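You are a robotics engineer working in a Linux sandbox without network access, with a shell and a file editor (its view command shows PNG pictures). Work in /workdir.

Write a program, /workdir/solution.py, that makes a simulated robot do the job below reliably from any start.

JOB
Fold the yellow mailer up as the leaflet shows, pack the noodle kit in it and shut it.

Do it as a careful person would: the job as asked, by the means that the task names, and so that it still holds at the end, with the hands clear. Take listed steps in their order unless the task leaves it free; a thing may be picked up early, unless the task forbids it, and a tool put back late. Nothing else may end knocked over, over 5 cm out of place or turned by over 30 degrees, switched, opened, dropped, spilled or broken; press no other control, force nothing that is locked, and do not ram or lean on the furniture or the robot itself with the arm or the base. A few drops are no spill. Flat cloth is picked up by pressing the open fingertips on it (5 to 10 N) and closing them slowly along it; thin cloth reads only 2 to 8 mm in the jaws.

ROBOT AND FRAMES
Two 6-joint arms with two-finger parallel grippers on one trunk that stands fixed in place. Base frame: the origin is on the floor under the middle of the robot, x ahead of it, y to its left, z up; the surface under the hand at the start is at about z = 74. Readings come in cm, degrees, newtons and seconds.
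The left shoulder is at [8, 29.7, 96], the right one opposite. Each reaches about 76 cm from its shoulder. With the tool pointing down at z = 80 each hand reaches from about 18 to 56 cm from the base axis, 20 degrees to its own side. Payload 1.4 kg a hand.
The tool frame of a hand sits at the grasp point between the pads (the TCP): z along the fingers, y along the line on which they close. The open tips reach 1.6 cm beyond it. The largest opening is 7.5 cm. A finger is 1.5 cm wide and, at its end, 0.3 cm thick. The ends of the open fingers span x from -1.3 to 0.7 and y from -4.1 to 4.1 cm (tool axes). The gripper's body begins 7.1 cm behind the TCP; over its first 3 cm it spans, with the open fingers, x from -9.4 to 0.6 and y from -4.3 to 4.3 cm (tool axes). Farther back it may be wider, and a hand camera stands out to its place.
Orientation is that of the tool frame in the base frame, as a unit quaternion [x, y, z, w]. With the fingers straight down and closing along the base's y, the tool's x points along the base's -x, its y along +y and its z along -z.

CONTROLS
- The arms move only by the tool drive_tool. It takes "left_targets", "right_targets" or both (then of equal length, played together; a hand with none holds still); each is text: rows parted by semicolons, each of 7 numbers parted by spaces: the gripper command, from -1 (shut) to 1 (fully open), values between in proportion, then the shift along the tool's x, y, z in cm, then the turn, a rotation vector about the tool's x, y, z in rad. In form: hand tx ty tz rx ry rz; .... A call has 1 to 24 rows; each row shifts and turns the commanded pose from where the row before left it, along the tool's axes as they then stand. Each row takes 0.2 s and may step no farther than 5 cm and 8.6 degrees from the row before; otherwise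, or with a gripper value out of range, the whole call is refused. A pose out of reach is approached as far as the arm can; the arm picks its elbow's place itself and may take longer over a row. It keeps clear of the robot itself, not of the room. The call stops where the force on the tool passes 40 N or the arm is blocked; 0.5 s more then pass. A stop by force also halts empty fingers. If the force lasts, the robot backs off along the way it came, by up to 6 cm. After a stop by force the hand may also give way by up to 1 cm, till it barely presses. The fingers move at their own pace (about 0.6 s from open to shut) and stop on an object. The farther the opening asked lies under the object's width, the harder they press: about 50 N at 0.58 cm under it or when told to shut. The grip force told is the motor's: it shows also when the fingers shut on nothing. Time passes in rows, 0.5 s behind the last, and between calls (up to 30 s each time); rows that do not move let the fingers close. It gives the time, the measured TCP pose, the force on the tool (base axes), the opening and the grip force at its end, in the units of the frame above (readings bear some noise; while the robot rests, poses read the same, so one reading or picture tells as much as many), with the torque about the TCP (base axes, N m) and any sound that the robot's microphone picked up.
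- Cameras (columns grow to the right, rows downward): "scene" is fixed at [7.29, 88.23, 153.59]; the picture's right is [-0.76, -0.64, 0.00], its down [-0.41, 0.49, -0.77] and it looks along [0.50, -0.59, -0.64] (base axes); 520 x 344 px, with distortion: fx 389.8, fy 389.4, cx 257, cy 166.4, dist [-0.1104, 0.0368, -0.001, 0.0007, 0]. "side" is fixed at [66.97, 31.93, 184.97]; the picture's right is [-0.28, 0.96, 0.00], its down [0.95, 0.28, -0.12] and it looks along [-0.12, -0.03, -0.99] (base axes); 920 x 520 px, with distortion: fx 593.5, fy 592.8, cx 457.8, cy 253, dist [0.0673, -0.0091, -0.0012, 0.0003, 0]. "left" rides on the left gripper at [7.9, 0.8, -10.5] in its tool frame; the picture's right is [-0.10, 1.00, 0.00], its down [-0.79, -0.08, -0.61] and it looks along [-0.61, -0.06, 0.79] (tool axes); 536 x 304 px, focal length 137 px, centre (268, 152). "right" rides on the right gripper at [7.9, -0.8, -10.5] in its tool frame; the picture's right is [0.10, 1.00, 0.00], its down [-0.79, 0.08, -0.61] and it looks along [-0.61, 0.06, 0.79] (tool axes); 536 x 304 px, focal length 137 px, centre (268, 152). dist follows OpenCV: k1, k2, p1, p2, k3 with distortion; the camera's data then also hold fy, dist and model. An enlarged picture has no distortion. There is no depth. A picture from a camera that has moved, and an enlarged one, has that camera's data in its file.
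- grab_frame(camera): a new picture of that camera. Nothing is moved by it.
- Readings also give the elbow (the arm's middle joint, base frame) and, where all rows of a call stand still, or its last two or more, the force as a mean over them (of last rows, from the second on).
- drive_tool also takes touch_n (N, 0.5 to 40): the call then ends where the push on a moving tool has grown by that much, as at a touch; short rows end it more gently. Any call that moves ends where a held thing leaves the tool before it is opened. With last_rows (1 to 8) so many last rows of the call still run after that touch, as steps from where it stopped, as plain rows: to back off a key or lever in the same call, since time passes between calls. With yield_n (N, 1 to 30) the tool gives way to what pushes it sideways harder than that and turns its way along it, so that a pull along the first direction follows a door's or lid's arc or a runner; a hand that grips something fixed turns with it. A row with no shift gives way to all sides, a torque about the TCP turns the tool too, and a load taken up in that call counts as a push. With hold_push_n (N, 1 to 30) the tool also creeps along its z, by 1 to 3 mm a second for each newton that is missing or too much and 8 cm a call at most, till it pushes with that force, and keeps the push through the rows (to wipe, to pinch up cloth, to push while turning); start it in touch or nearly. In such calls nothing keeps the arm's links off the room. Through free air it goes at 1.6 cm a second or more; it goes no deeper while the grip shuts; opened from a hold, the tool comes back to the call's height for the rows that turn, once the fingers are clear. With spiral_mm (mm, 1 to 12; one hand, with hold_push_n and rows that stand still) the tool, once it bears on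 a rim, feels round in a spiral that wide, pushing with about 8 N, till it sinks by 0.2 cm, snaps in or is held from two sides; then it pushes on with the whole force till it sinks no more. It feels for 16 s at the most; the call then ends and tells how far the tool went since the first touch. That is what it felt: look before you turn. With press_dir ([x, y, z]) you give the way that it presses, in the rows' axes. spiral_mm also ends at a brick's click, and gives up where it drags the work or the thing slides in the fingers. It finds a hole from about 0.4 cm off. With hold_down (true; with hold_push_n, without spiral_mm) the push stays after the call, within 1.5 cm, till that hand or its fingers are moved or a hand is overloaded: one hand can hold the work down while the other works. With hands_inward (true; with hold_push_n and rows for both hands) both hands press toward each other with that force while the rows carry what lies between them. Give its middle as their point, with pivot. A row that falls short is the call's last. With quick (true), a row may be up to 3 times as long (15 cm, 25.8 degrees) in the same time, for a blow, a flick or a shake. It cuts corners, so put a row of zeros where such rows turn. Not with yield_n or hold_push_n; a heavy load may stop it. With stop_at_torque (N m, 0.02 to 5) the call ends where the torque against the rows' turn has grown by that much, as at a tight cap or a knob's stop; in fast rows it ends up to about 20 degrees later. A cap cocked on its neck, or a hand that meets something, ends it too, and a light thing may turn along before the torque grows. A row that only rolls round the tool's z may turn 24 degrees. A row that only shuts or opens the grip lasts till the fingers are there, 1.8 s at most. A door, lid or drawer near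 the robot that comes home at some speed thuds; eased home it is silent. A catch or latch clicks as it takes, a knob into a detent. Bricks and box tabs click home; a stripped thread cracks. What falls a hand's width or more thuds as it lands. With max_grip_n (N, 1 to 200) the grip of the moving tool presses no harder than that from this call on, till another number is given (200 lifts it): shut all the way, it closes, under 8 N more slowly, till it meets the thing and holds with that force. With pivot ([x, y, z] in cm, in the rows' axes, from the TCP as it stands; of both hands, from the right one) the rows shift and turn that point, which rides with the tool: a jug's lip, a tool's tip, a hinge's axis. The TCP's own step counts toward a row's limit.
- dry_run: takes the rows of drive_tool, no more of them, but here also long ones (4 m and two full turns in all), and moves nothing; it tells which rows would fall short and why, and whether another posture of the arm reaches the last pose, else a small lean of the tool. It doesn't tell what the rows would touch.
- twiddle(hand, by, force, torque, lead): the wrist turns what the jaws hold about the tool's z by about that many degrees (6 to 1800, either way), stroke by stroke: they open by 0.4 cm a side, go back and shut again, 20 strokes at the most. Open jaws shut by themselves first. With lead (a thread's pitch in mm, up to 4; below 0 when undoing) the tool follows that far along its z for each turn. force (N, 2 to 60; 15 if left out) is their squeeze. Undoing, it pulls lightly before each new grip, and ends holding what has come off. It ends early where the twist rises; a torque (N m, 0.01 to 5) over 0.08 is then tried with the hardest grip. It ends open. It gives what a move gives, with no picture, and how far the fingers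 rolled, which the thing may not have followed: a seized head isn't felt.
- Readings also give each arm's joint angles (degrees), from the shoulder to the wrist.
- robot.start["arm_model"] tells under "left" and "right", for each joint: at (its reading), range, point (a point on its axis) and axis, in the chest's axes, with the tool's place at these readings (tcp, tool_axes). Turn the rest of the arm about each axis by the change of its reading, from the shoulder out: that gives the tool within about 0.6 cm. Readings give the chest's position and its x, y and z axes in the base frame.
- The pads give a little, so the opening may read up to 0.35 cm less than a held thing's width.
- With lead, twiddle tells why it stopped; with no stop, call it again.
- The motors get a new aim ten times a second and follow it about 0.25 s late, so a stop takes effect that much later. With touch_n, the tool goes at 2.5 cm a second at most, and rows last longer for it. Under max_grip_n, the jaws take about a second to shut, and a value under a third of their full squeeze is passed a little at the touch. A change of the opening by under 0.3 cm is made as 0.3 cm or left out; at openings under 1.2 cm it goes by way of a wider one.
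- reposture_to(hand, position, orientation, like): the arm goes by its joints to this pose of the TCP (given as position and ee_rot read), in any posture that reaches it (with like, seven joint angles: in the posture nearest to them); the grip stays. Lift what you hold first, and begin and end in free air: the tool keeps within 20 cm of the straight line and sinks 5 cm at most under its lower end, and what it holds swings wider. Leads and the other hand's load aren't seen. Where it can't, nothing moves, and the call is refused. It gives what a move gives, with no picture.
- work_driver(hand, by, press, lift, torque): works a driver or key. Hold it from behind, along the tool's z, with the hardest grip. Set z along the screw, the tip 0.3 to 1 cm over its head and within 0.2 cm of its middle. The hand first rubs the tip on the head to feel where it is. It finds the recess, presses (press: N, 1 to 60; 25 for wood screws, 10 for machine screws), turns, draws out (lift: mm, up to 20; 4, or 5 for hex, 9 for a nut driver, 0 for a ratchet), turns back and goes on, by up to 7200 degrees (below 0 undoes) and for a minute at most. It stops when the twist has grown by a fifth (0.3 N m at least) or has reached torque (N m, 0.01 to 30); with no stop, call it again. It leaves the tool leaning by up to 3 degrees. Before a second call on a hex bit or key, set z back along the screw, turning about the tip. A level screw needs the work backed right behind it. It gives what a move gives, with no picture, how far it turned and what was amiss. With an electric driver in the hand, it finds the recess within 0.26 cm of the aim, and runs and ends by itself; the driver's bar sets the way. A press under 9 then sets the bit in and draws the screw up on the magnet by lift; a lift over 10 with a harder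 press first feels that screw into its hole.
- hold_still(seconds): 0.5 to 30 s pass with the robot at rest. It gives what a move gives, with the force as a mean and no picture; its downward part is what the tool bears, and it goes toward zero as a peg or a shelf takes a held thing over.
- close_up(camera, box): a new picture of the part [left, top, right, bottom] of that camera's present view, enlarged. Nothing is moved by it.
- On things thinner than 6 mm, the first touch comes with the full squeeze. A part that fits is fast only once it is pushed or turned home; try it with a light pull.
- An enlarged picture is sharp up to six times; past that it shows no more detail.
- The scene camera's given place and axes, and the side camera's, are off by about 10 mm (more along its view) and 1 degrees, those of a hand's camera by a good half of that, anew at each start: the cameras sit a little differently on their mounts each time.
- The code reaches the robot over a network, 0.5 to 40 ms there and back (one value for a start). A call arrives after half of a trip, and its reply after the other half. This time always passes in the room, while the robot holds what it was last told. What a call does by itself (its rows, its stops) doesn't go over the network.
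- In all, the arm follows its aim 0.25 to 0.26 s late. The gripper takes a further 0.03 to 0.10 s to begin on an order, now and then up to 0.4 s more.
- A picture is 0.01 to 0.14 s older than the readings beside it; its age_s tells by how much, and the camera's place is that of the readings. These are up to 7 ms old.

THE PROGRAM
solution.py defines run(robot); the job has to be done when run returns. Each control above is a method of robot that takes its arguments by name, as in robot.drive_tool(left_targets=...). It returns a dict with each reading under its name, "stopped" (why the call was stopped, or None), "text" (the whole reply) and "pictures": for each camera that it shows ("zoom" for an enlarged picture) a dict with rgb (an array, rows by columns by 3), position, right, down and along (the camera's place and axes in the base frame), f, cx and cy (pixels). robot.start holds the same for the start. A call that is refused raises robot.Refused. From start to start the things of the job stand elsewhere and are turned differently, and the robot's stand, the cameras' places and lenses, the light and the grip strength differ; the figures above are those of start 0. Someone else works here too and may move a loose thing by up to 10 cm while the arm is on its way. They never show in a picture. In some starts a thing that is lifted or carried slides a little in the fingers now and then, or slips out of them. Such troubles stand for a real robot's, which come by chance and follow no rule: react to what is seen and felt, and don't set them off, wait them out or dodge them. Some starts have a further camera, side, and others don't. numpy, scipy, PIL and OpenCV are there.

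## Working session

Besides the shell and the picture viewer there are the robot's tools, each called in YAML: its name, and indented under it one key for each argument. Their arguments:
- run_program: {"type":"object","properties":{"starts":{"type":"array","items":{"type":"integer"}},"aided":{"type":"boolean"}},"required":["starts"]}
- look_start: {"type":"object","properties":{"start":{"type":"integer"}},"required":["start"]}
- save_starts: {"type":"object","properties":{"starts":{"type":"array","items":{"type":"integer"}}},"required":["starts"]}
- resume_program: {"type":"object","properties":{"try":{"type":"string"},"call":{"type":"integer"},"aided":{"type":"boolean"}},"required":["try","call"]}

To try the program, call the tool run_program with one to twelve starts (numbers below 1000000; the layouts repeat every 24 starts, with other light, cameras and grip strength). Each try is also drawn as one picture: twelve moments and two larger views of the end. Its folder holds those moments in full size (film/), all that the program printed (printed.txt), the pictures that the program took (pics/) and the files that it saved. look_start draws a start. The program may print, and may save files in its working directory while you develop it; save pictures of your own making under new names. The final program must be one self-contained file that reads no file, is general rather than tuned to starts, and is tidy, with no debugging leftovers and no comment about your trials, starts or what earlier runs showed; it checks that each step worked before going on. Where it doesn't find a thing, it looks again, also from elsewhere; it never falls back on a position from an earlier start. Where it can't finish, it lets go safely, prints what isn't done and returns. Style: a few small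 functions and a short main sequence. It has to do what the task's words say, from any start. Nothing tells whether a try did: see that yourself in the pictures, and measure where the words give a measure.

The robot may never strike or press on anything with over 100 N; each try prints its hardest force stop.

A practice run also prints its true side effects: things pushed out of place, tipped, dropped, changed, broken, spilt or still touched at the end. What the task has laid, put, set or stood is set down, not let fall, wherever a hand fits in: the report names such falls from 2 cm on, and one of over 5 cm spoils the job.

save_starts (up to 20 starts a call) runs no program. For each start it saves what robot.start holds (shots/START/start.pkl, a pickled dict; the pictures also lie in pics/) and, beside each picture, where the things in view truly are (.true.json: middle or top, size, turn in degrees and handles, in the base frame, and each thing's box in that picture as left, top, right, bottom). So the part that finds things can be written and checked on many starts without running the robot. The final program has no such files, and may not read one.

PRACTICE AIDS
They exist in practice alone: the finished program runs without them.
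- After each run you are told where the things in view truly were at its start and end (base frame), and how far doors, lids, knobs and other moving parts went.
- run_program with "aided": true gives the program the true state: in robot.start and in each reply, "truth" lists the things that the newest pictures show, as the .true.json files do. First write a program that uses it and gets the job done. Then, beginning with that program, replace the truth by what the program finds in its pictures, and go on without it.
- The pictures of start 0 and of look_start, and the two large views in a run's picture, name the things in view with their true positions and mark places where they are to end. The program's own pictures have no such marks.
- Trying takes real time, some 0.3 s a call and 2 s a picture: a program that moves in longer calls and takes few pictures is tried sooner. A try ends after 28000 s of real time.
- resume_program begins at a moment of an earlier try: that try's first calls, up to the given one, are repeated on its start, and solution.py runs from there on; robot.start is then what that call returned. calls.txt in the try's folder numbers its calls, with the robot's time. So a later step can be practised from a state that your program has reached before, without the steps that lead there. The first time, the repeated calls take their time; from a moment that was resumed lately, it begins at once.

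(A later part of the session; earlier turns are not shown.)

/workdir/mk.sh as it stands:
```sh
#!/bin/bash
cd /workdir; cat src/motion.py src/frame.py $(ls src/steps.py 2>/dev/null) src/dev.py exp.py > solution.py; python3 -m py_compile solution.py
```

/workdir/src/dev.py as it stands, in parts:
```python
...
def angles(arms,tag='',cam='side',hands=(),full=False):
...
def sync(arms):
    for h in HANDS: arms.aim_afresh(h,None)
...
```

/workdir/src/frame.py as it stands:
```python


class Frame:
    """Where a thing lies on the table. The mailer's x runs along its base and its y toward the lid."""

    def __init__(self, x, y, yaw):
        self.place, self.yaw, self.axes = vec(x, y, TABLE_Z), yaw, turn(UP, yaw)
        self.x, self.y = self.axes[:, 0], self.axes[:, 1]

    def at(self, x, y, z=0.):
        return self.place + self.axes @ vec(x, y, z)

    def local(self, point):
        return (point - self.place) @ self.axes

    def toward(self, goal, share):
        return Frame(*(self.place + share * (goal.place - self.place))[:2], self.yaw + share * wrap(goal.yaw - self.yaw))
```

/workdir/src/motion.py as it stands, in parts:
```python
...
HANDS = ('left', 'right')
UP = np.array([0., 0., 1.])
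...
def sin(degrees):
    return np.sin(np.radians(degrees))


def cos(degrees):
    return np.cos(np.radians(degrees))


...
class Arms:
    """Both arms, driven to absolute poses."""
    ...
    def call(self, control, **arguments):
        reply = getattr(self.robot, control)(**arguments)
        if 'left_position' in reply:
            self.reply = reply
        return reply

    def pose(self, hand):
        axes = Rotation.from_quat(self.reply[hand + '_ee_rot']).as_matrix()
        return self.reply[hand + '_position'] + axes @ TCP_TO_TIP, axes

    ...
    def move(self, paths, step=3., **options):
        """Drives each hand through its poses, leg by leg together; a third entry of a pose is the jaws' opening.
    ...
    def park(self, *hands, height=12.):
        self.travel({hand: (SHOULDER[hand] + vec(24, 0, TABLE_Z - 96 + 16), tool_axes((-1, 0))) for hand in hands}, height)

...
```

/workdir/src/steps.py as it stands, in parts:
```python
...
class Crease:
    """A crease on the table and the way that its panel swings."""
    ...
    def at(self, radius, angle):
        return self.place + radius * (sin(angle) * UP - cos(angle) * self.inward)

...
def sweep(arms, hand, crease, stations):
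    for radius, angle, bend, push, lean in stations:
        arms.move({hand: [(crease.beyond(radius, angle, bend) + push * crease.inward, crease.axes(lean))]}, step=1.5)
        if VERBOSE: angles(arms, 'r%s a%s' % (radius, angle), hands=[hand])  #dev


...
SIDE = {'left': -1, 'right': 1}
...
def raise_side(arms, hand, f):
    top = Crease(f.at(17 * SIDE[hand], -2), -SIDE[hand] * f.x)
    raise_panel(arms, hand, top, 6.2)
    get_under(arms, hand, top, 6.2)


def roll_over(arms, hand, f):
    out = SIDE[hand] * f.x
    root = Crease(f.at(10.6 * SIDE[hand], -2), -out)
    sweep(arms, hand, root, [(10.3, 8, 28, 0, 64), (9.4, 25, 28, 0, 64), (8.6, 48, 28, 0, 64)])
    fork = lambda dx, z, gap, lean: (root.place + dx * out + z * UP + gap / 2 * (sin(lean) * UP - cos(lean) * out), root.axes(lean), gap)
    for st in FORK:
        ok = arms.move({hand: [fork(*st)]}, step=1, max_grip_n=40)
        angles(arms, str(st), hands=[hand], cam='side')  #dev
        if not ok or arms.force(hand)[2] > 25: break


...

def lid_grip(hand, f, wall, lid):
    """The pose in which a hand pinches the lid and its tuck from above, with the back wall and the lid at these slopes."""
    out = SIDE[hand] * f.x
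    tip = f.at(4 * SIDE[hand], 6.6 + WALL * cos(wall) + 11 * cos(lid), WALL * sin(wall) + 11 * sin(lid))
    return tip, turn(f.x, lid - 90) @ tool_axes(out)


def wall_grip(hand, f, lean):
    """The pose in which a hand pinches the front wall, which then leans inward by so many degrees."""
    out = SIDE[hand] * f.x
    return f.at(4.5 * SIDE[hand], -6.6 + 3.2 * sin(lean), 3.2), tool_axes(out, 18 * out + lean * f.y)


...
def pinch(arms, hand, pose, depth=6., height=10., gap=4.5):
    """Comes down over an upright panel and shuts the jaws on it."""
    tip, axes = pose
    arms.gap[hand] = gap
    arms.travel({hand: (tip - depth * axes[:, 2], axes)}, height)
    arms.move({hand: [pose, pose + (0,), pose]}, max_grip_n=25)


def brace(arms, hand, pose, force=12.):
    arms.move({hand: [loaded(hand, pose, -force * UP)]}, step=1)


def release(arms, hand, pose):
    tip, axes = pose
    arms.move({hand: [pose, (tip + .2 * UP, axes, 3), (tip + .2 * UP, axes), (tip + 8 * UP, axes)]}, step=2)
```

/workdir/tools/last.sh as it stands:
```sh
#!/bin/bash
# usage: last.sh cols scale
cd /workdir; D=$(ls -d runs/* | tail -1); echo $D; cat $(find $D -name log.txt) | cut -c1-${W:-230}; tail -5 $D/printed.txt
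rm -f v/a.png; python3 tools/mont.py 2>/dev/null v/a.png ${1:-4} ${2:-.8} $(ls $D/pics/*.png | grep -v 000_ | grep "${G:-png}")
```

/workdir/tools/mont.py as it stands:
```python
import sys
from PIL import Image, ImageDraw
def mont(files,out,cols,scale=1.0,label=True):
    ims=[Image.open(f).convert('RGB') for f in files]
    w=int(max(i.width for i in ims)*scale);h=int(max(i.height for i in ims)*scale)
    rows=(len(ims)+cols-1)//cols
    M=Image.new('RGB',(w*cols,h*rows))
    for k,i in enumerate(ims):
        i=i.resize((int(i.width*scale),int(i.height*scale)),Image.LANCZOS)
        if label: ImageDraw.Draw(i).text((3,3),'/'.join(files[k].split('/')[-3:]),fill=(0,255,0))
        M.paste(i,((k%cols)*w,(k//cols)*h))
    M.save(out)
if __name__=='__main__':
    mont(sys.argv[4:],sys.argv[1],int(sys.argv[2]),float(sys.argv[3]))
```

```bash
cd /workdir; W=400 G=zoom tools/last.sh 2 1
```

```text
runs/071_start10
#1 start: M(41.3, -0.5, 74.1, -96.0, 0) BW=87 FW=90 LBE=90 LIW=96 LLW=4 LOW=90 LWT=83 RBE=91 RFE=88  | l tip(-9.8 -2.4 9.3) aim(-9.8 -2.4 9.3) F(1 0 -2) w2.54 | r tip(4.4 -7.0 2.7) aim(4.4 -7.0 2.7) F(1 -0 3) w0.11
['stopped', 'text', 'time', 'left_position', 'left_ee_rot', 'left_ft_force', 'left_torque', 'left_gripper_width', 'left_grip_force', 'left_joint angles', 'left_elbow', 'right_position', 'right_ee_rot', 'right_ft_force', 'right_torque', 'right_gripper_width', 'right_grip_force', 'right_joint angles', 'right_elbow', 'chest position', 'chest axes', 'taken', 'truth', 'pictures', 'arm_model']
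#4 7: L=-4 LLW=-2  | l tip(-9.2 -0.9 7.1) aim(-9.1 -1.0 7.0) F(-1 -0 2)
#6 6.6:  | l tip(-9.1 -0.9 7.1) aim(-9.1 -1.0 6.6) F(-2 -1 4)
#8 6.3:  | l tip(-8.9 -0.9 7.1) aim(-9.1 -1.0 6.3) F(-3 -1 5)
#10 6:  | l tip(-8.9 -1.0 7.0) aim(-9.1 -1.0 6.0) F(-2 -1 6)
#12 5.7: LLW=1  | l tip(-8.9 -1.0 6.9) aim(-9.1 -1.0 5.7) F(-4 -0 7)
#14 5.4: L=-2  | l tip(-8.8 -1.0 6.9) aim(-9.1 -1.0 5.4) F(-4 -1 8)
#16 5:  | l tip(-8.7 -1.0 6.8) aim(-9.1 -1.0 5.0) F(-5 -1 11)
#18 4.5: LIW=88 LWT=92  | l tip(-8.6 -1.0 6.7) aim(-9.1 -1.0 4.5) F(-6 -2 12)
#20 4: LIW=84 LWT=96  | l tip(-8.6 -1.1 6.7) aim(-9.1 -1.0 4.0) F(-8 -1 15)
time: 377.9
left_position: [41.03, 9.53, 81.25]
left_ee_rot: [0.004, 0.824, -0.565, 0.031]
left_ft_force: [-0.4, 7.8, 14.9]
left_torque: [0.06, 0.01, 0.04]
left_gripper_width: 0.0
left_grip_force: 14.9
left_joint angles: [7.1, 45.5, 0.0, 111.7, -1.7, 23.3, 22.9]
left_elbow: [26.7, 27.4, 114.49]
right_position: [33.8, -4.6, 78.29]
right_ee_rot: [-0.684, 0.717, 0.079, 0.111]
right_ft_force: [1.9, 0.3, 5.2]
right_torque: [-0.18, 0.13, -0.19]
right_gripper_width: 0.11
right_grip_force: 50.2
right_joint angles: [42.9, 31.4, 0.0, 111.2, 24.6, 80.8, -43.4]
right_elbow: [17.49, -19.29, 118.51]
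left joints allow a turn about the tool's z of: [140.0, -100.0]
chest position: [-0.01, 0.02, 95.99]
chest axes: [[1.0, 0.0, 0.0002], [0.0, 1.0, -0.0001], [-0.0002, 0.0001, 1.0]]
#22 up: M(41.3, -0.6, 74.3, -96.0, 1) BW=87 FW=91 L=-2 LBE=90 LIW=84 LOW=90 LWT=95 RBE=91 RFE=88  | l tip(-9.0 -1.0 11.8) aim(-9.1 -1.0 12.0) F(-1 -0 -1)
```

```bash
cd /workdir; python3 - <<'EOF'
s=open('src/steps.py').read()
old=s[s.index('def roll_over'):s.index('def lid_grip')]
s=s.replace(old,'''# The jaws straddle a side by rows of (lower fingertip inside the outer crease, its height, opening, lean). The upper
# fingertip slides outward along the inner wall as it goes, which bends the wall's top before the inner crease.
FORK = [(-3.8, 3.9, 4.6, 64), (-1.2, 4.4, 4.6, 64), (.3, 4.3, 4.7, 64), (1, 4.1, 5, 62), (1.2, 3.8, 5.3, 54), (1.2, 3.4, 5.6, 46),
        (1.2, 2.7, 5.5, 29), (1.1, 2.3, 4.8, 18), (1, 2.3, 2.8, 8), (.8, 2.4, 1.3, 2), (.7, 2.5, 0, 0)]


def roll_over(arms, hand, f):
    out = SIDE[hand] * f.x
    root = Crease(f.at(10.6 * SIDE[hand], -2), -out)
    sweep(arms, hand, root, [(10.3, 8, 28, 0, 64), (9.4, 25, 28, 0, 64), (8.8, 48, 28, 0, 64)])
    fork = lambda inside, z, gap, lean: (root.place - inside * out + z * UP + gap / 2 * (sin(lean) * UP - cos(lean) * out), root.axes(lean), gap)
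    for row in FORK:
        arms.move({hand: [fork(*row)]}, step=1, max_grip_n=30)
        angles(arms, str(row), hands=[hand])  #dev
    tip, axes = arms.pose(hand)
    arms.move({hand: [(tip, axes)] * 3}, max_grip_n=7)
    arms.move({hand: [(tip - 1.2 * UP, axes)]}, step=.3)
    angles(arms, 'seated', hands=[hand])  #dev
    release(arms, hand, (arms.pose(hand)[0], axes))


''')
open('src/steps.py','w').write(s)
EOF
cat > exp.py <<'EOF'
def main(robot):
    arms=Arms(robot);f=angles(arms,'start',hands=HANDS,full=True);sync(arms)
    release(arms,'right',arms.pose('right'));arms.park('right');f=angles(arms,'free',full=True)
    held=wall_grip('left',f,0);pinch(arms,'left',held);brace(arms,'left',held);f=angles(arms,'braced',hands=['left'])
    raise_side(arms,'right',f)
    f=angles(arms,'raised',full=True)
    roll_over(arms,'right',f)
    release(arms,'left',held);arms.park(*HANDS)
    angles(arms,'end',full=True);arms.call('grab_frame',camera='scene')
EOF
./mk.sh
```

```text
(no output)
```

resume_program:
  try: "runs/070_start10"
  call: 247
  aided: true

```text
start 10: the program ran to its end; ended at 434 s after 59 calls; force stops 0; side effects: none; picture: runs/072_start10/film.png
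truly, at the start (base frame, cm): yellow mailer middle [37.1, 2.7, 74.1], turned -106.0 degrees; noodle kit middle [67.0, -23.2, 75.9], turned 130.0 degrees; yellow mailer inside top [37.5, 2.6, 74.2], turned -106.0 degrees; yellow mailer right inner wall middle [31.6, -16.9, 74.1], turned to 0.0 degrees (shut 90.0, open 0.0); yellow mailer right wall top middle [32.5, -13.7, 74.1], turned to 0.0 degrees (shut 90.0, open 0.0); yellow mailer right back ear middle [42.7, -12.7, 74.1], turned to 0.0 degrees (shut 90.0, open 0.0); yellow mailer right outer wall middle [33.4, -10.5, 74.1], turned to 0.0 degrees (shut 90.0, open 0.0); yellow mailer left front ear middle [31.5, 18.1, 74.1], turned to -0.0 degrees (shut 90.0, open 0.0); yellow mailer front wall middle [27.8, 5.3, 74.1], turned to 0.0 degrees (shut 90.0, open 0.0); yellow mailer left outer wall middle [40.8, 15.9, 74.1], turned to 0.0 degrees (shut 90.0, open 0.0); yellow mailer left wall top middle [41.7, 19.1, 74.1], turned to 0.0 degrees (shut 90.0, open 0.0); yellow mailer right lid wing middle [52.6, -14.3, 74.1], turned to 0.0 degrees (shut 90.0, open 0.0); yellow mailer left inner wall middle [42.6, 22.3, 74.1], turned to 0.0 degrees (shut 90.0, open 0.0); yellow mailer right front ear middle [24.3, -7.5, 74.1], turned to -0.0 degrees (shut 90.0, open 0.0); yellow mailer left back ear middle [49.9, 12.9, 74.1], turned to 0.0 degrees (shut 90.0, open 0.0); yellow mailer back wall middle [46.4, 0.1, 74.1], turned to -0.0 degrees (shut 90.0, open 0.0)
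truly, at the end (base frame, cm): yellow mailer middle [41.7, 0.0, 74.1], turned -96.0 degrees; noodle kit middle [67.0, -23.2, 75.9], turned 130.0 degrees; yellow mailer inside top [42.1, -0.1, 74.2], turned -96.0 degrees; yellow mailer right wall top middle [40.1, -14.4, 79.2], turned to 28.0 degrees (shut 90.0, open 0.0); yellow mailer right inner wall middle [40.4, -11.8, 80.8], turned to 72.9 degrees (shut 90.0, open 0.0); yellow mailer right lid wing middle [47.4, -12.9, 87.0], turned to 1.4 degrees (shut 90.0, open 0.0); yellow mailer right outer wall middle [40.3, -12.5, 76.5], turned to 51.4 degrees (shut 90.0, open 0.0); yellow mailer right front ear middle [37.0, -10.0, 77.0], turned to 88.8 degrees (shut 90.0, open 0.0); yellow mailer left wall top middle [42.9, 10.3, 80.3], turned to 83.3 degrees (shut 90.0, open 0.0); yellow mailer left outer wall middle [42.9, 10.5, 77.2], turned to 89.6 degrees (shut 90.0, open 0.0); yellow mailer left inner wall middle [42.8, 10.0, 77.3], turned to 96.0 degrees (shut 90.0, open 0.0); yellow mailer left lid wing middle [50.0, 11.2, 87.0], turned to 4.1 degrees (shut 90.0, open 0.0); yellow mailer right back ear middle [44.3, -10.7, 77.1], turned to 89.9 degrees (shut 90.0, open 0.0); yellow mailer front wall middle [35.2, 0.7, 77.2], turned to 91.2 degrees (shut 90.0, open 0.0); yellow mailer lid middle [48.8, -0.8, 86.8], turned to -1.3 degrees (shut 90.0, open 0.0); yellow mailer tuck flap middle [49.3, -0.9, 96.0], turned to 0.5 degrees (shut 90.0, open 0.0)
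truly, parts that move: yellow mailer right inner wall turns from 90 (shut) to 0 (open) degrees: 0 at the start, 0 to 132 on the way, 72.9 at the end; yellow mailer right wall top turns from 90 (shut) to 0 (open) degrees: 0 at the start, 0 to 28 on the way, 28 at the end; yellow mailer right back ear turns from 90 (shut) to 0 (open) degrees: 0 at the start, 0 to 91.5 on the way, 89.9 at the end; yellow mailer right outer wall turns from 90 (shut) to 0 (open) degrees: 0 at the start, -0.1 to 90.5 on the way, 51.4 at the end; yellow mailer left front ear turns from 90 (shut) to 0 (open) degrees: -0 at the start, -0 to -0 on the way, -0 at the end; yellow mailer front wall turns from 90 (shut) to 0 (open) degrees: 0 at the start, 0 to 91.2 on the way, 91.2 at the end; yellow mailer left outer wall turns from 90 (shut) to 0 (open) degrees: 0 at the start, 0 to 89.6 on the way, 89.6 at the end; yellow mailer left wall top turns from 90 (shut) to 0 (open) degrees: 0 at the start, 0 to 83.4 on the way, 83.3 at the end
```

```bash
cd /workdir; G=scene tools/last.sh 2 1
```

```text
runs/072_start10
#1 start: M(41.3, -0.5, 74.1, -96.0, 0) BW=87 FW=90 LBE=90 LIW=96 LLW=4 LOW=90 LWT=83 RBE=91 RFE=88  | l tip(-9.8 -2.4 9.3) aim(-9.8 -2.4 9.3) F(1 0 -2) w2.54 | r tip(4.4 -7.0 2.7) aim(4.4 -7.0 2.7) F(1 -0 3) w0.11
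#6 free: M(41.3, -0.5, 74.1, -96.0, 0) BW=87 FW=90 LBE=90 LIW=96 LLW=4 LOW=90 LWT=83 RBE=91 RFE=88 
#10 braced: M(41.6, -0.7, 74.1, -97.0, 0)  | l tip(-4.5 -7.1 3.0) aim(-5.4 -8.0 2.2) F(1 2 17) w0.14
  !#18  the right forearm leant on something, up to 4 N
#20 pried: M(41.8, -0.4, 74.1, -96.0, 0) RIW=9 RWT=9  | r tip(22.5 -3.0 1.8) aim(19.9 -2.5 1.8) F(6 1 -1)
#22 raised: RIW=45  | r tip(20.3 -3.0 5.0) aim(17.9 -2.5 5.1) F(6 1 6)
#24 under: RIW=20 RWT=2  | r tip(21.9 -2.7 1.2) aim(21.9 -2.5 1.3) F(1 1 -1)
#25 raised: M(41.8, -0.3, 74.1, -96.0, 0) BW=88 FW=91 LBE=90 LIW=96 LLW=4 LOW=90 LWT=83 RBE=91 RFE=88 RIW=20 RWT=2 
#30 (-3.8, 3.9, 4.6, 64): RIW=26 ROW=74  | r tip(13.4 -2.0 6.1) aim(13.4 -2.0 6.0) F(2 -0 2) w4.62
#32 (-1.2, 4.4, 4.6, 64): RFE=90 RIW=30 ROW=90  | r tip(10.9 -2.1 6.4) aim(10.8 -2.0 6.5) F(3 1 -1) w4.61
#34 (0.3, 4.3, 4.7, 64): RIW=46  | r tip(9.5 -2.1 6.5) aim(9.3 -2.0 6.4) F(8 -1 3) w4.67
#36 (1, 4.1, 5, 62): M(41.9, 0.0, 74.1, -96.0, 0) RIW=54  | r tip(9.2 -2.0 6.2) aim(8.7 -2.1 6.3) F(8 -1 1) w5.00
#38 (1.2, 3.8, 5.3, 54): M(41.9, 0.0, 74.1, -95.0, 0) RIW=63  | r tip(8.6 -2.0 5.8) aim(8.1 -2.2 5.9) F(9 -0 4) w5.33
#40 (1.2, 3.4, 5.6, 46): RIW=82  | r tip(8.1 -2.0 5.2) aim(7.8 -2.2 5.4) F(4 2 2) w5.63
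#42 (1.2, 2.7, 5.5, 29): M(41.9, 0.1, 74.1, -96.0, 0) RIW=98  | r tip(7.5 -1.9 4.1) aim(7.4 -2.1 4.0) F(2 0 3) w5.32
#44 (1.1, 2.3, 4.8, 18): RIW=112  | r tip(7.5 -2.0 3.3) aim(7.6 -2.1 3.0) F(2 1 1) w4.55
#46 (1, 2.3, 2.8, 8): RIW=132  | r tip(8.4 -2.0 2.7) aim(8.6 -2.1 2.5) F(0 -1 1) w2.81
  !#47 stopped in row 2 (right hand): the held thing left the tool; the commanded pose is now the measured one
#49 (0.8, 2.4, 1.3, 2): RIW=130  | r tip(9.1 -2.0 2.5) aim(9.4 -1.9 2.4) F(1 -1 1) w1.14
#51 (0.7, 2.5, 0, 0): RIW=128  | r tip(9.4 -2.1 2.5) aim(10.2 -1.9 2.5) F(-2 -0 0) w0.55
#54 seated: RIW=125  | r tip(9.3 -2.2 1.9) aim(9.4 -2.1 1.3) F(1 -1 12) w0.60
#58 end: M(41.7, 0.0, 74.1, -96.0, 0) FW=91 LBE=90 LIW=96 LLW=4 LOW=90 LWT=83 RBE=90 RFE=89 RIW=73 ROW=51 
```

```bash
cd /workdir; python3 - <<'EOF'
s=open('src/steps.py').read()
old=s[s.index('FORK = ['):s.index('def roll_over')]
s=s.replace(old,'''FORK = [(-2.5, 5.2, 2.4, 62), (-.3, 5.5, 2.4, 62), (.7, 5.5, 2.4, 62), (.9, 4.4, 2.6, 58), (1, 3.1, 2.9, 52), (1.1, 2.2, 3.3, 41),
        (1.1, 2.3, 2.9, 22), (.9, 2.5, 1.8, 8), (.7, 2.5, 0, 0)]


''').replace("angles(arms, str(row), hands=[hand])","angles(arms, str(row), hands=[hand], cam=hand)").replace("(8.8, 48, 28, 0, 64)","(8.2, 48, 28, 0, 64)")
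open('src/steps.py','w').write(s)
EOF
cat > exp.py <<'EOF'
def main(robot):
    arms=Arms(robot);f=angles(arms,'start',hands=HANDS,full=True);held=arms.pose('left');sync(arms);brace(arms,'left',(held[0]+.2*UP,held[1]))
    roll_over(arms,'right',f)
    release(arms,'left',held);arms.park(*HANDS)
    angles(arms,'end',full=True);arms.call('grab_frame',camera='scene')
EOF
./mk.sh
```

```text
(no output)
```

resume_program:
  try: "runs/072_start10"
  call: 272
  aided: true

```text
start 10: the program ran to its end; ended at 432 s after 34 calls; force stops 0; side effects: none; picture: runs/073_start10/film.png
truly, at the start (base frame, cm): yellow mailer middle [37.1, 2.7, 74.1], turned -106.0 degrees; noodle kit middle [67.0, -23.2, 75.9], turned 130.0 degrees; yellow mailer inside top [37.5, 2.6, 74.2], turned -106.0 degrees; yellow mailer right inner wall middle [31.6, -16.9, 74.1], turned to 0.0 degrees (shut 90.0, open 0.0); yellow mailer right wall top middle [32.5, -13.7, 74.1], turned to 0.0 degrees (shut 90.0, open 0.0); yellow mailer right back ear middle [42.7, -12.7, 74.1], turned to 0.0 degrees (shut 90.0, open 0.0); yellow mailer right outer wall middle [33.4, -10.5, 74.1], turned to 0.0 degrees (shut 90.0, open 0.0); yellow mailer left front ear middle [31.5, 18.1, 74.1], turned to -0.0 degrees (shut 90.0, open 0.0); yellow mailer front wall middle [27.8, 5.3, 74.1], turned to 0.0 degrees (shut 90.0, open 0.0); yellow mailer left outer wall middle [40.8, 15.9, 74.1], turned to 0.0 degrees (shut 90.0, open 0.0); yellow mailer left wall top middle [41.7, 19.1, 74.1], turned to 0.0 degrees (shut 90.0, open 0.0); yellow mailer right lid wing middle [52.6, -14.3, 74.1], turned to 0.0 degrees (shut 90.0, open 0.0); yellow mailer left inner wall middle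 [42.6, 22.3, 74.1], turned to 0.0 degrees (shut 90.0, open 0.0); yellow mailer right front ear middle [24.3, -7.5, 74.1], turned to -0.0 degrees (shut 90.0, open 0.0); yellow mailer left back ear middle [49.9, 12.9, 74.1], turned to 0.0 degrees (shut 90.0, open 0.0); yellow mailer back wall middle [46.4, 0.1, 74.1], turned to -0.0 degrees (shut 90.0, open 0.0)
truly, at the end (base frame, cm): yellow mailer middle [41.9, 1.0, 74.1], turned -94.0 degrees; noodle kit middle [67.0, -23.2, 75.9], turned 130.0 degrees; yellow mailer inside top [42.3, 1.0, 74.2], turned -94.0 degrees; yellow mailer right wall top middle [40.8, -13.3, 79.2], turned to 59.6 degrees (shut 90.0, open 0.0); yellow mailer right inner wall middle [41.0, -10.8, 81.1], turned to 34.1 degrees (shut 90.0, open 0.0); yellow mailer left wall top middle [42.7, 11.4, 80.3], turned to 83.3 degrees (shut 90.0, open 0.0); yellow mailer right lid wing middle [48.1, -11.6, 87.0], turned to 1.4 degrees (shut 90.0, open 0.0); yellow mailer left outer wall middle [42.7, 11.6, 77.2], turned to 89.6 degrees (shut 90.0, open 0.0); yellow mailer right outer wall middle [40.9, -11.5, 76.5], turned to 51.0 degrees (shut 90.0, open 0.0); yellow mailer left lid wing middle [49.8, 12.6, 87.0], turned to 4.1 degrees (shut 90.0, open 0.0); yellow mailer left inner wall middle [42.6, 11.1, 77.3], turned to 96.0 degrees (shut 90.0, open 0.0); yellow mailer right front ear middle [37.5, -9.1, 77.0], turned to 88.8 degrees (shut 90.0, open 0.0); yellow mailer right back ear middle [44.8, -9.6, 77.1], turned to 89.6 degrees (shut 90.0, open 0.0); yellow mailer front wall middle [35.4, 1.5, 77.2], turned to 91.1 degrees (shut 90.0, open 0.0); yellow mailer lid middle [49.0, 0.5, 86.8], turned to -1.7 degrees (shut 90.0, open 0.0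); yellow mailer tuck flap middle [49.6, 0.5, 96.0], turned to 0.5 degrees (shut 90.0, open 0.0)
truly, parts that move: yellow mailer right inner wall turns from 90 (shut) to 0 (open) degrees: 0 at the start, 0 to 61.4 on the way, 34.1 at the end; yellow mailer right wall top turns from 90 (shut) to 0 (open) degrees: 0 at the start, 0 to 103.1 on the way, 59.6 at the end; yellow mailer right back ear turns from 90 (shut) to 0 (open) degrees: 0 at the start, 0 to 104.1 on the way, 89.6 at the end; yellow mailer right outer wall turns from 90 (shut) to 0 (open) degrees: 0 at the start, -0.1 to 90.7 on the way, 51 at the end; yellow mailer left front ear turns from 90 (shut) to 0 (open) degrees: -0 at the start, -0 to -0 on the way, -0 at the end; yellow mailer front wall turns from 90 (shut) to 0 (open) degrees: 0 at the start, 0 to 91.2 on the way, 91.1 at the end; yellow mailer left outer wall turns from 90 (shut) to 0 (open) degrees: 0 at the start, 0 to 89.6 on the way, 89.6 at the end; yellow mailer left wall top turns from 90 (shut) to 0 (open) degrees: 0 at the start, 0 to 83.4 on the way, 83.3 at the end
```

```bash
cd /workdir; G=right tools/last.sh 3 .8
```

```text
runs/073_start10
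#1 start: M(41.8, -0.3, 74.1, -96.0, 0) BW=88 FW=91 LBE=90 LIW=96 LLW=4 LOW=90 LWT=83 RBE=91 RFE=88 RIW=20 RWT=2  | l tip(-4.4 -7.2 3.0) aim(-4.4 -7.2 3.0) F(1 1 15) w0.14 | r tip(21.9 -2.7 1.3) aim(21.9 -2.7 1.3) F(0 0 -1)
#9 (-2.5, 5.2, 2.4, 62): ROW=80  | r tip(12.6 -2.1 6.2) aim(12.5 -2.0 6.3) F(1 0 1) w2.43
#11 (-0.3, 5.5, 2.4, 62): M(41.9, 0.0, 74.1, -95.0, 0) RBE=96 RFE=95 ROW=91 RWT=12  | r tip(10.9 -2.2 6.4) aim(10.6 -2.3 6.6) F(9 0 2) w2.42
#13 (0.7, 5.5, 2.4, 62): M(41.9, 0.9, 74.1, -94.0, 0) RBE=104 RFE=103 RWT=16  | r tip(10.7 -2.1 6.5) aim(10.5 -2.3 6.6) F(11 -1 3) w2.41
#15 (0.9, 4.4, 2.6, 58): RBE=99 RFE=98 RIW=28 RWT=55  | r tip(10.1 -2.0 6.3) aim(10.3 -2.3 5.5) F(3 0 3) w2.72
#17 (1, 3.1, 2.9, 52): RBE=96 RFE=96 RWT=96  | r tip(9.6 -1.9 5.3) aim(10.0 -2.3 4.2) F(4 1 6) w2.76
#19 (1.1, 2.2, 3.3, 41): RBE=92 RFE=92 RIW=32 RWT=103  | r tip(9.0 -1.7 4.3) aim(9.6 -2.3 3.3) F(5 -0 10) w3.14
#21 (1.1, 2.3, 2.9, 22): RIW=46  | r tip(8.8 -1.8 3.4) aim(9.5 -2.3 2.8) F(-2 -1 1) w2.73
  !#22 stopped in row 3 (right hand): the held thing left the tool; the commanded pose is now the measured one
#24 (0.9, 2.5, 1.8, 8): RBE=91 RIW=60  | r tip(9.0 -1.9 3.1) aim(10.1 -2.3 2.6) F(-1 -0 6) w1.71
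#26 (0.7, 2.5, 0, 0): RFE=90  | r tip(9.2 -2.0 3.1) aim(11.2 -2.3 2.5) F(-3 -2 8) w1.58
#29 seated: RIW=61  | r tip(8.9 -1.8 2.7) aim(9.2 -2.0 1.9) F(1 -2 19) w1.68
#33 end: M(41.9, 1.0, 74.1, -94.0, 0) FW=91 L=-2 LBE=90 LIW=96 LLW=4 LOW=90 LWT=83 RBE=90 RFE=89 RIW=34 ROW=51 RWT=60 
```

```bash
cd /workdir; ls; cat mk.sh; cat src/motion.py; cat src/frame.py
```

```text
__pycache__
exp.py
mk.sh
pics
runs
shots
solution.py
src
start0
t.py
tools
v
#!/bin/bash
cd /workdir; cat src/motion.py src/frame.py $(ls src/steps.py 2>/dev/null) src/dev.py exp.py > solution.py; python3 -m py_compile solution.py
import re

import cv2
import numpy as np
from scipy.optimize import least_squares
from scipy.spatial.transform import Rotation

HANDS = ('left', 'right')
UP = np.array([0., 0., 1.])
TABLE_Z = 74.


class Trouble(Exception):
    """A step that could not be done."""


def vec(*values):
    return np.array(values, float)


def unit(v):
    return v / np.linalg.norm(v)


def sin(degrees):
    return np.sin(np.radians(degrees))


def cos(degrees):
    return np.cos(np.radians(degrees))


def wrap(degrees):
    return (degrees + 180) % 360 - 180


def rotation(radians):
    return cv2.Rodrigues(np.asarray(radians, float))[0]


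def turn(axis, degrees):
    return rotation(np.radians(degrees) * unit(np.asarray(axis, float)))


def turn_between(first, second):
    """The rotation vector from one orientation to another, in the axes of the first."""
    return Rotation.from_matrix(first.T @ second).as_rotvec()


def other(hand):
    return HANDS[hand == 'left']


def tool_axes(camera_side, lean=(0, 0, 0)):
    """A tool that points down, then leans so that the wrist goes the way of lean, by its length in degrees."""
    x = unit(vec(camera_side[0], camera_side[1], 0))
    return rotation(np.radians(np.cross(UP, lean))) @ np.stack([x, np.cross(-UP, x), -UP], 1)


# ---- The arm: a pose is (place of the fingertips' end, orientation) ----

SHOULDER = {'left': vec(6, 30, 96), 'right': vec(6, -30, 96)}
UPPER_ARM, FOREARM, ELBOW_BEND, WRIST = 26.4, 25.23, np.radians(13.75), 7.39
WRIST_TO_TIP, TCP_TO_TIP = vec(4.38, 0, 18.25), vec(0, 0, 1.6)
WIDEST = 7.5
JOINT_LOW = np.radians([-140, -88, 22, -88, -88, -118])
JOINT_HIGH = np.radians([140, 118, 175, 88, 88, 118])
JOINT_STIFFNESS = vec(22000, 22000, 22000, 1750, 1400, 800)


def forward(hand, q):
    """The pose at these joint angles, and how the fingertips move with each joint."""
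    swing = rotation(q[0] * UP)
    shoulder = SHOULDER[hand] + 2 * swing[:, 0]
    elbow = shoulder + UPPER_ARM * swing @ vec(np.sin(q[1]), 0, np.cos(q[1]))
    fore = q[1] + q[2] - ELBOW_BEND
    pitch_joint = elbow + FOREARM * swing @ vec(np.sin(fore), 0, np.cos(fore))
    pitched = swing @ rotation([0, q[1:4].sum(), 0])
    wrist = pitch_joint + WRIST * pitched[:, 2]
    axes = pitched @ rotation([q[4], 0, 0]) @ rotation([0, 0, q[5]])
    tip = wrist + axes @ WRIST_TO_TIP
    points = np.array([SHOULDER[hand], shoulder, elbow, pitch_joint, wrist, wrist])
    hinges = np.array([UP] + 3 * [swing[:, 1]] + [pitched[:, 0], axes[:, 2]])
    return (tip, axes), np.cross(hinges, tip - points)


def joints(hand, pose):
    """The joint angles of a pose; beyond the arm's length the elbow comes out below its range."""
    wrist = pose[0] - pose[1] @ WRIST_TO_TIP - SHOULDER[hand]
    swing = np.arctan2(wrist[1], wrist[0])
    axes = rotation(-swing * UP) @ pose[1]
    pitch = np.arctan2(axes[0, 2], axes[2, 2]) % (2 * np.pi)
    out = np.hypot(*wrist[:2]) - 2 - WRIST * np.sin(pitch)
    up = wrist[2] - WRIST * np.cos(pitch)
    bend = np.arccos(np.clip((out ** 2 + up ** 2 - UPPER_ARM ** 2 - FOREARM ** 2) / (2 * UPPER_ARM * FOREARM), -1, 1))
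    lift = np.arctan2(out, up) - np.arctan2(FOREARM * np.sin(bend), UPPER_ARM + FOREARM * np.cos(bend))
    elbow = bend + ELBOW_BEND
    return vec(swing, lift, elbow, pitch - lift - elbow,
               np.arcsin(np.clip(-axes[1, 2], -1, 1)), np.arctan2(axes[1, 0], axes[1, 1]))


def slack(hand, pose):
    """Degrees by which the pose keeps off the nearest joint limit."""
    q = joints(hand, pose)
    return np.degrees(min((q - JOINT_LOW).min(), (JOINT_HIGH - q).min()))


def loaded(hand, pose, force):
    """The aim with which the soft arm stands at a pose while it exerts a force there."""
    q = joints(hand, pose)
    return forward(hand, q + forward(hand, q)[1] @ force / JOINT_STIFFNESS)[0]


def blend(first, second, share):
    return (first[0] + share * (second[0] - first[0]),
            first[1] @ rotation(share * turn_between(first[1], second[1])))


def row_text(first, second):
    grip = np.clip(2 * second[2] / WIDEST - 1, -1, 1)
    shift = first[1].T @ (second[0] - second[1] @ TCP_TO_TIP - first[0]) + TCP_TO_TIP
    return ' '.join('%.5f' % v for v in (grip, *shift, *turn_between(first[1], second[1])))


class Arms:
    """Both arms, driven to absolute poses."""

    def __init__(self, robot):
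        self.robot, self.reply, self.carrying = robot, robot.start, False
        self.aim = {hand: self.pose(hand) for hand in HANDS}
        self.gap = {hand: WIDEST if self.width(hand) > 4 else 0. for hand in HANDS}

    def call(self, control, **arguments):
        reply = getattr(self.robot, control)(**arguments)
        if 'left_position' in reply:
            self.reply = reply
        return reply

    def pose(self, hand):
        axes = Rotation.from_quat(self.reply[hand + '_ee_rot']).as_matrix()
        return self.reply[hand + '_position'] + axes @ TCP_TO_TIP, axes

    def force(self, hand):
        return vec(*self.reply[hand + '_ft_force'])

    def width(self, hand):
        return self.reply[hand + '_gripper_width']

    def move(self, paths, step=3., **options):
        """Drives each hand through its poses, leg by leg together; a third entry of a pose is the jaws' opening.
        Tells whether all rows ran in full."""
        rows = {hand: [(*self.aim[hand], self.gap[hand])] for hand in paths}
        for leg in range(max(map(len, paths.values()))):
            ends = {hand: (rows[hand][-1], (*path[min(leg, len(path) - 1)], rows[hand][-1][2]))
                    for hand, path in paths.items()}
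            count = int(np.ceil(max(max(np.linalg.norm(b[0] - a[0]) / step, 1, abs(b[2] - a[2]) / step,
                                        np.linalg.norm(turn_between(a[1], b[1])) / .12) for a, b in ends.values())))
            for hand, (a, b) in ends.items():
                rows[hand] += [(*blend(a, b, share), a[2] + share * (b[2] - a[2]))
                               for share in np.arange(1, count + 1) / count]
        total = len(rows[hand]) - 1
        for first in range(0, total, 24):
            last = min(total, first + 24)
            targets = {hand + '_targets': ';'.join(row_text(*rows[hand][k:k + 2]) for k in range(first, last))
                       for hand in paths}
            reply = self.call('drive_tool', **targets, **options)
            self.aim.update({hand: rows[hand][last][:2] for hand in paths})
            self.gap.update({hand: rows[hand][last][2] for hand in paths})
            if reply['stopped'] or 'out of reach' in reply['text']:
                wanted = dict(self.aim)
                for hand in HANDS if reply['stopped'] else paths:
                    self.aim_afresh(hand, reply['stopped'])
                if 'left the tool' not in (reply['stopped'] or '') or self.carrying:
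                    return False
                row = first + int(re.search(r'row (\d+)', reply['stopped']).group(1))
                return self.move({hand: rows[hand][row:] if hand in paths else [wanted[hand]] for hand in HANDS}, step, **options)
        return True

    def aim_afresh(self, hand, stopped):
        """Makes the aim known again after a call that ended early."""
        self.aim[hand] = self.pose(hand)
        if not stopped:
            try:
                self.call('reposture_to', hand=hand, position=list(self.reply[hand + '_position']),
                          orientation=list(self.reply[hand + '_ee_rot']))
            except self.robot.Refused:
                pass

    def route(self, hand, pose, height):
        """Poses that lead up to a height, across by the joints, and down to a pose."""
        ends = [(vec(*tip[:2], max(tip[2], TABLE_Z + height)), axes) for tip, axes in (self.aim[hand], pose[:2])]
        first, last = (np.clip(joints(hand, end), JOINT_LOW, JOINT_HIGH) for end in ends)
        across = [forward(hand, first + share * (last - first))[0] for share in np.linspace(0, 1, 5)]
        return across + [pose]

    def travel(self, poses, height=10.):
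        return self.move({hand: self.route(hand, pose, height) for hand, pose in poses.items()}, step=4.)

    def park(self, *hands, height=12.):
        self.travel({hand: (SHOULDER[hand] + vec(24, 0, TABLE_Z - 96 + 16), tool_axes((-1, 0))) for hand in hands}, height)

    def feel_down(self, poses):
        """Lowers hands from about a centimetre above a surface until they touch it. Gives the poses of touch."""
        self.move({hand: [pose] for hand, pose in poses.items()}, step=1.5)
        free = {hand: self.force(hand) for hand in poses}
        touch = {}
        for depth in np.arange(.3, 3.1, .3):
            self.move({hand: [(tip - depth * UP, axes)] for hand, (tip, axes) in poses.items() if hand not in touch})
            for hand in set(poses) - set(touch):
                if (self.force(hand) - free[hand])[2] > 3.5:
                    touch[hand] = (vec(*poses[hand][0][:2], self.pose(hand)[0][2]), poses[hand][1])
            if len(touch) == len(poses):
                return touch
        raise Trouble('there was nothing to touch under the hand')


class Frame:
    """Where a thing lies on the table. The mailer's x runs along its base and its y toward the lid."""

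    def __init__(self, x, y, yaw):
        self.place, self.yaw, self.axes = vec(x, y, TABLE_Z), yaw, turn(UP, yaw)
        self.x, self.y = self.axes[:, 0], self.axes[:, 1]

    def at(self, x, y, z=0.):
        return self.place + self.axes @ vec(x, y, z)

    def local(self, point):
        return (point - self.place) @ self.axes

    def toward(self, goal, share):
        return Frame(*(self.place + share * (goal.place - self.place))[:2], self.yaw + share * wrap(goal.yaw - self.yaw))
```

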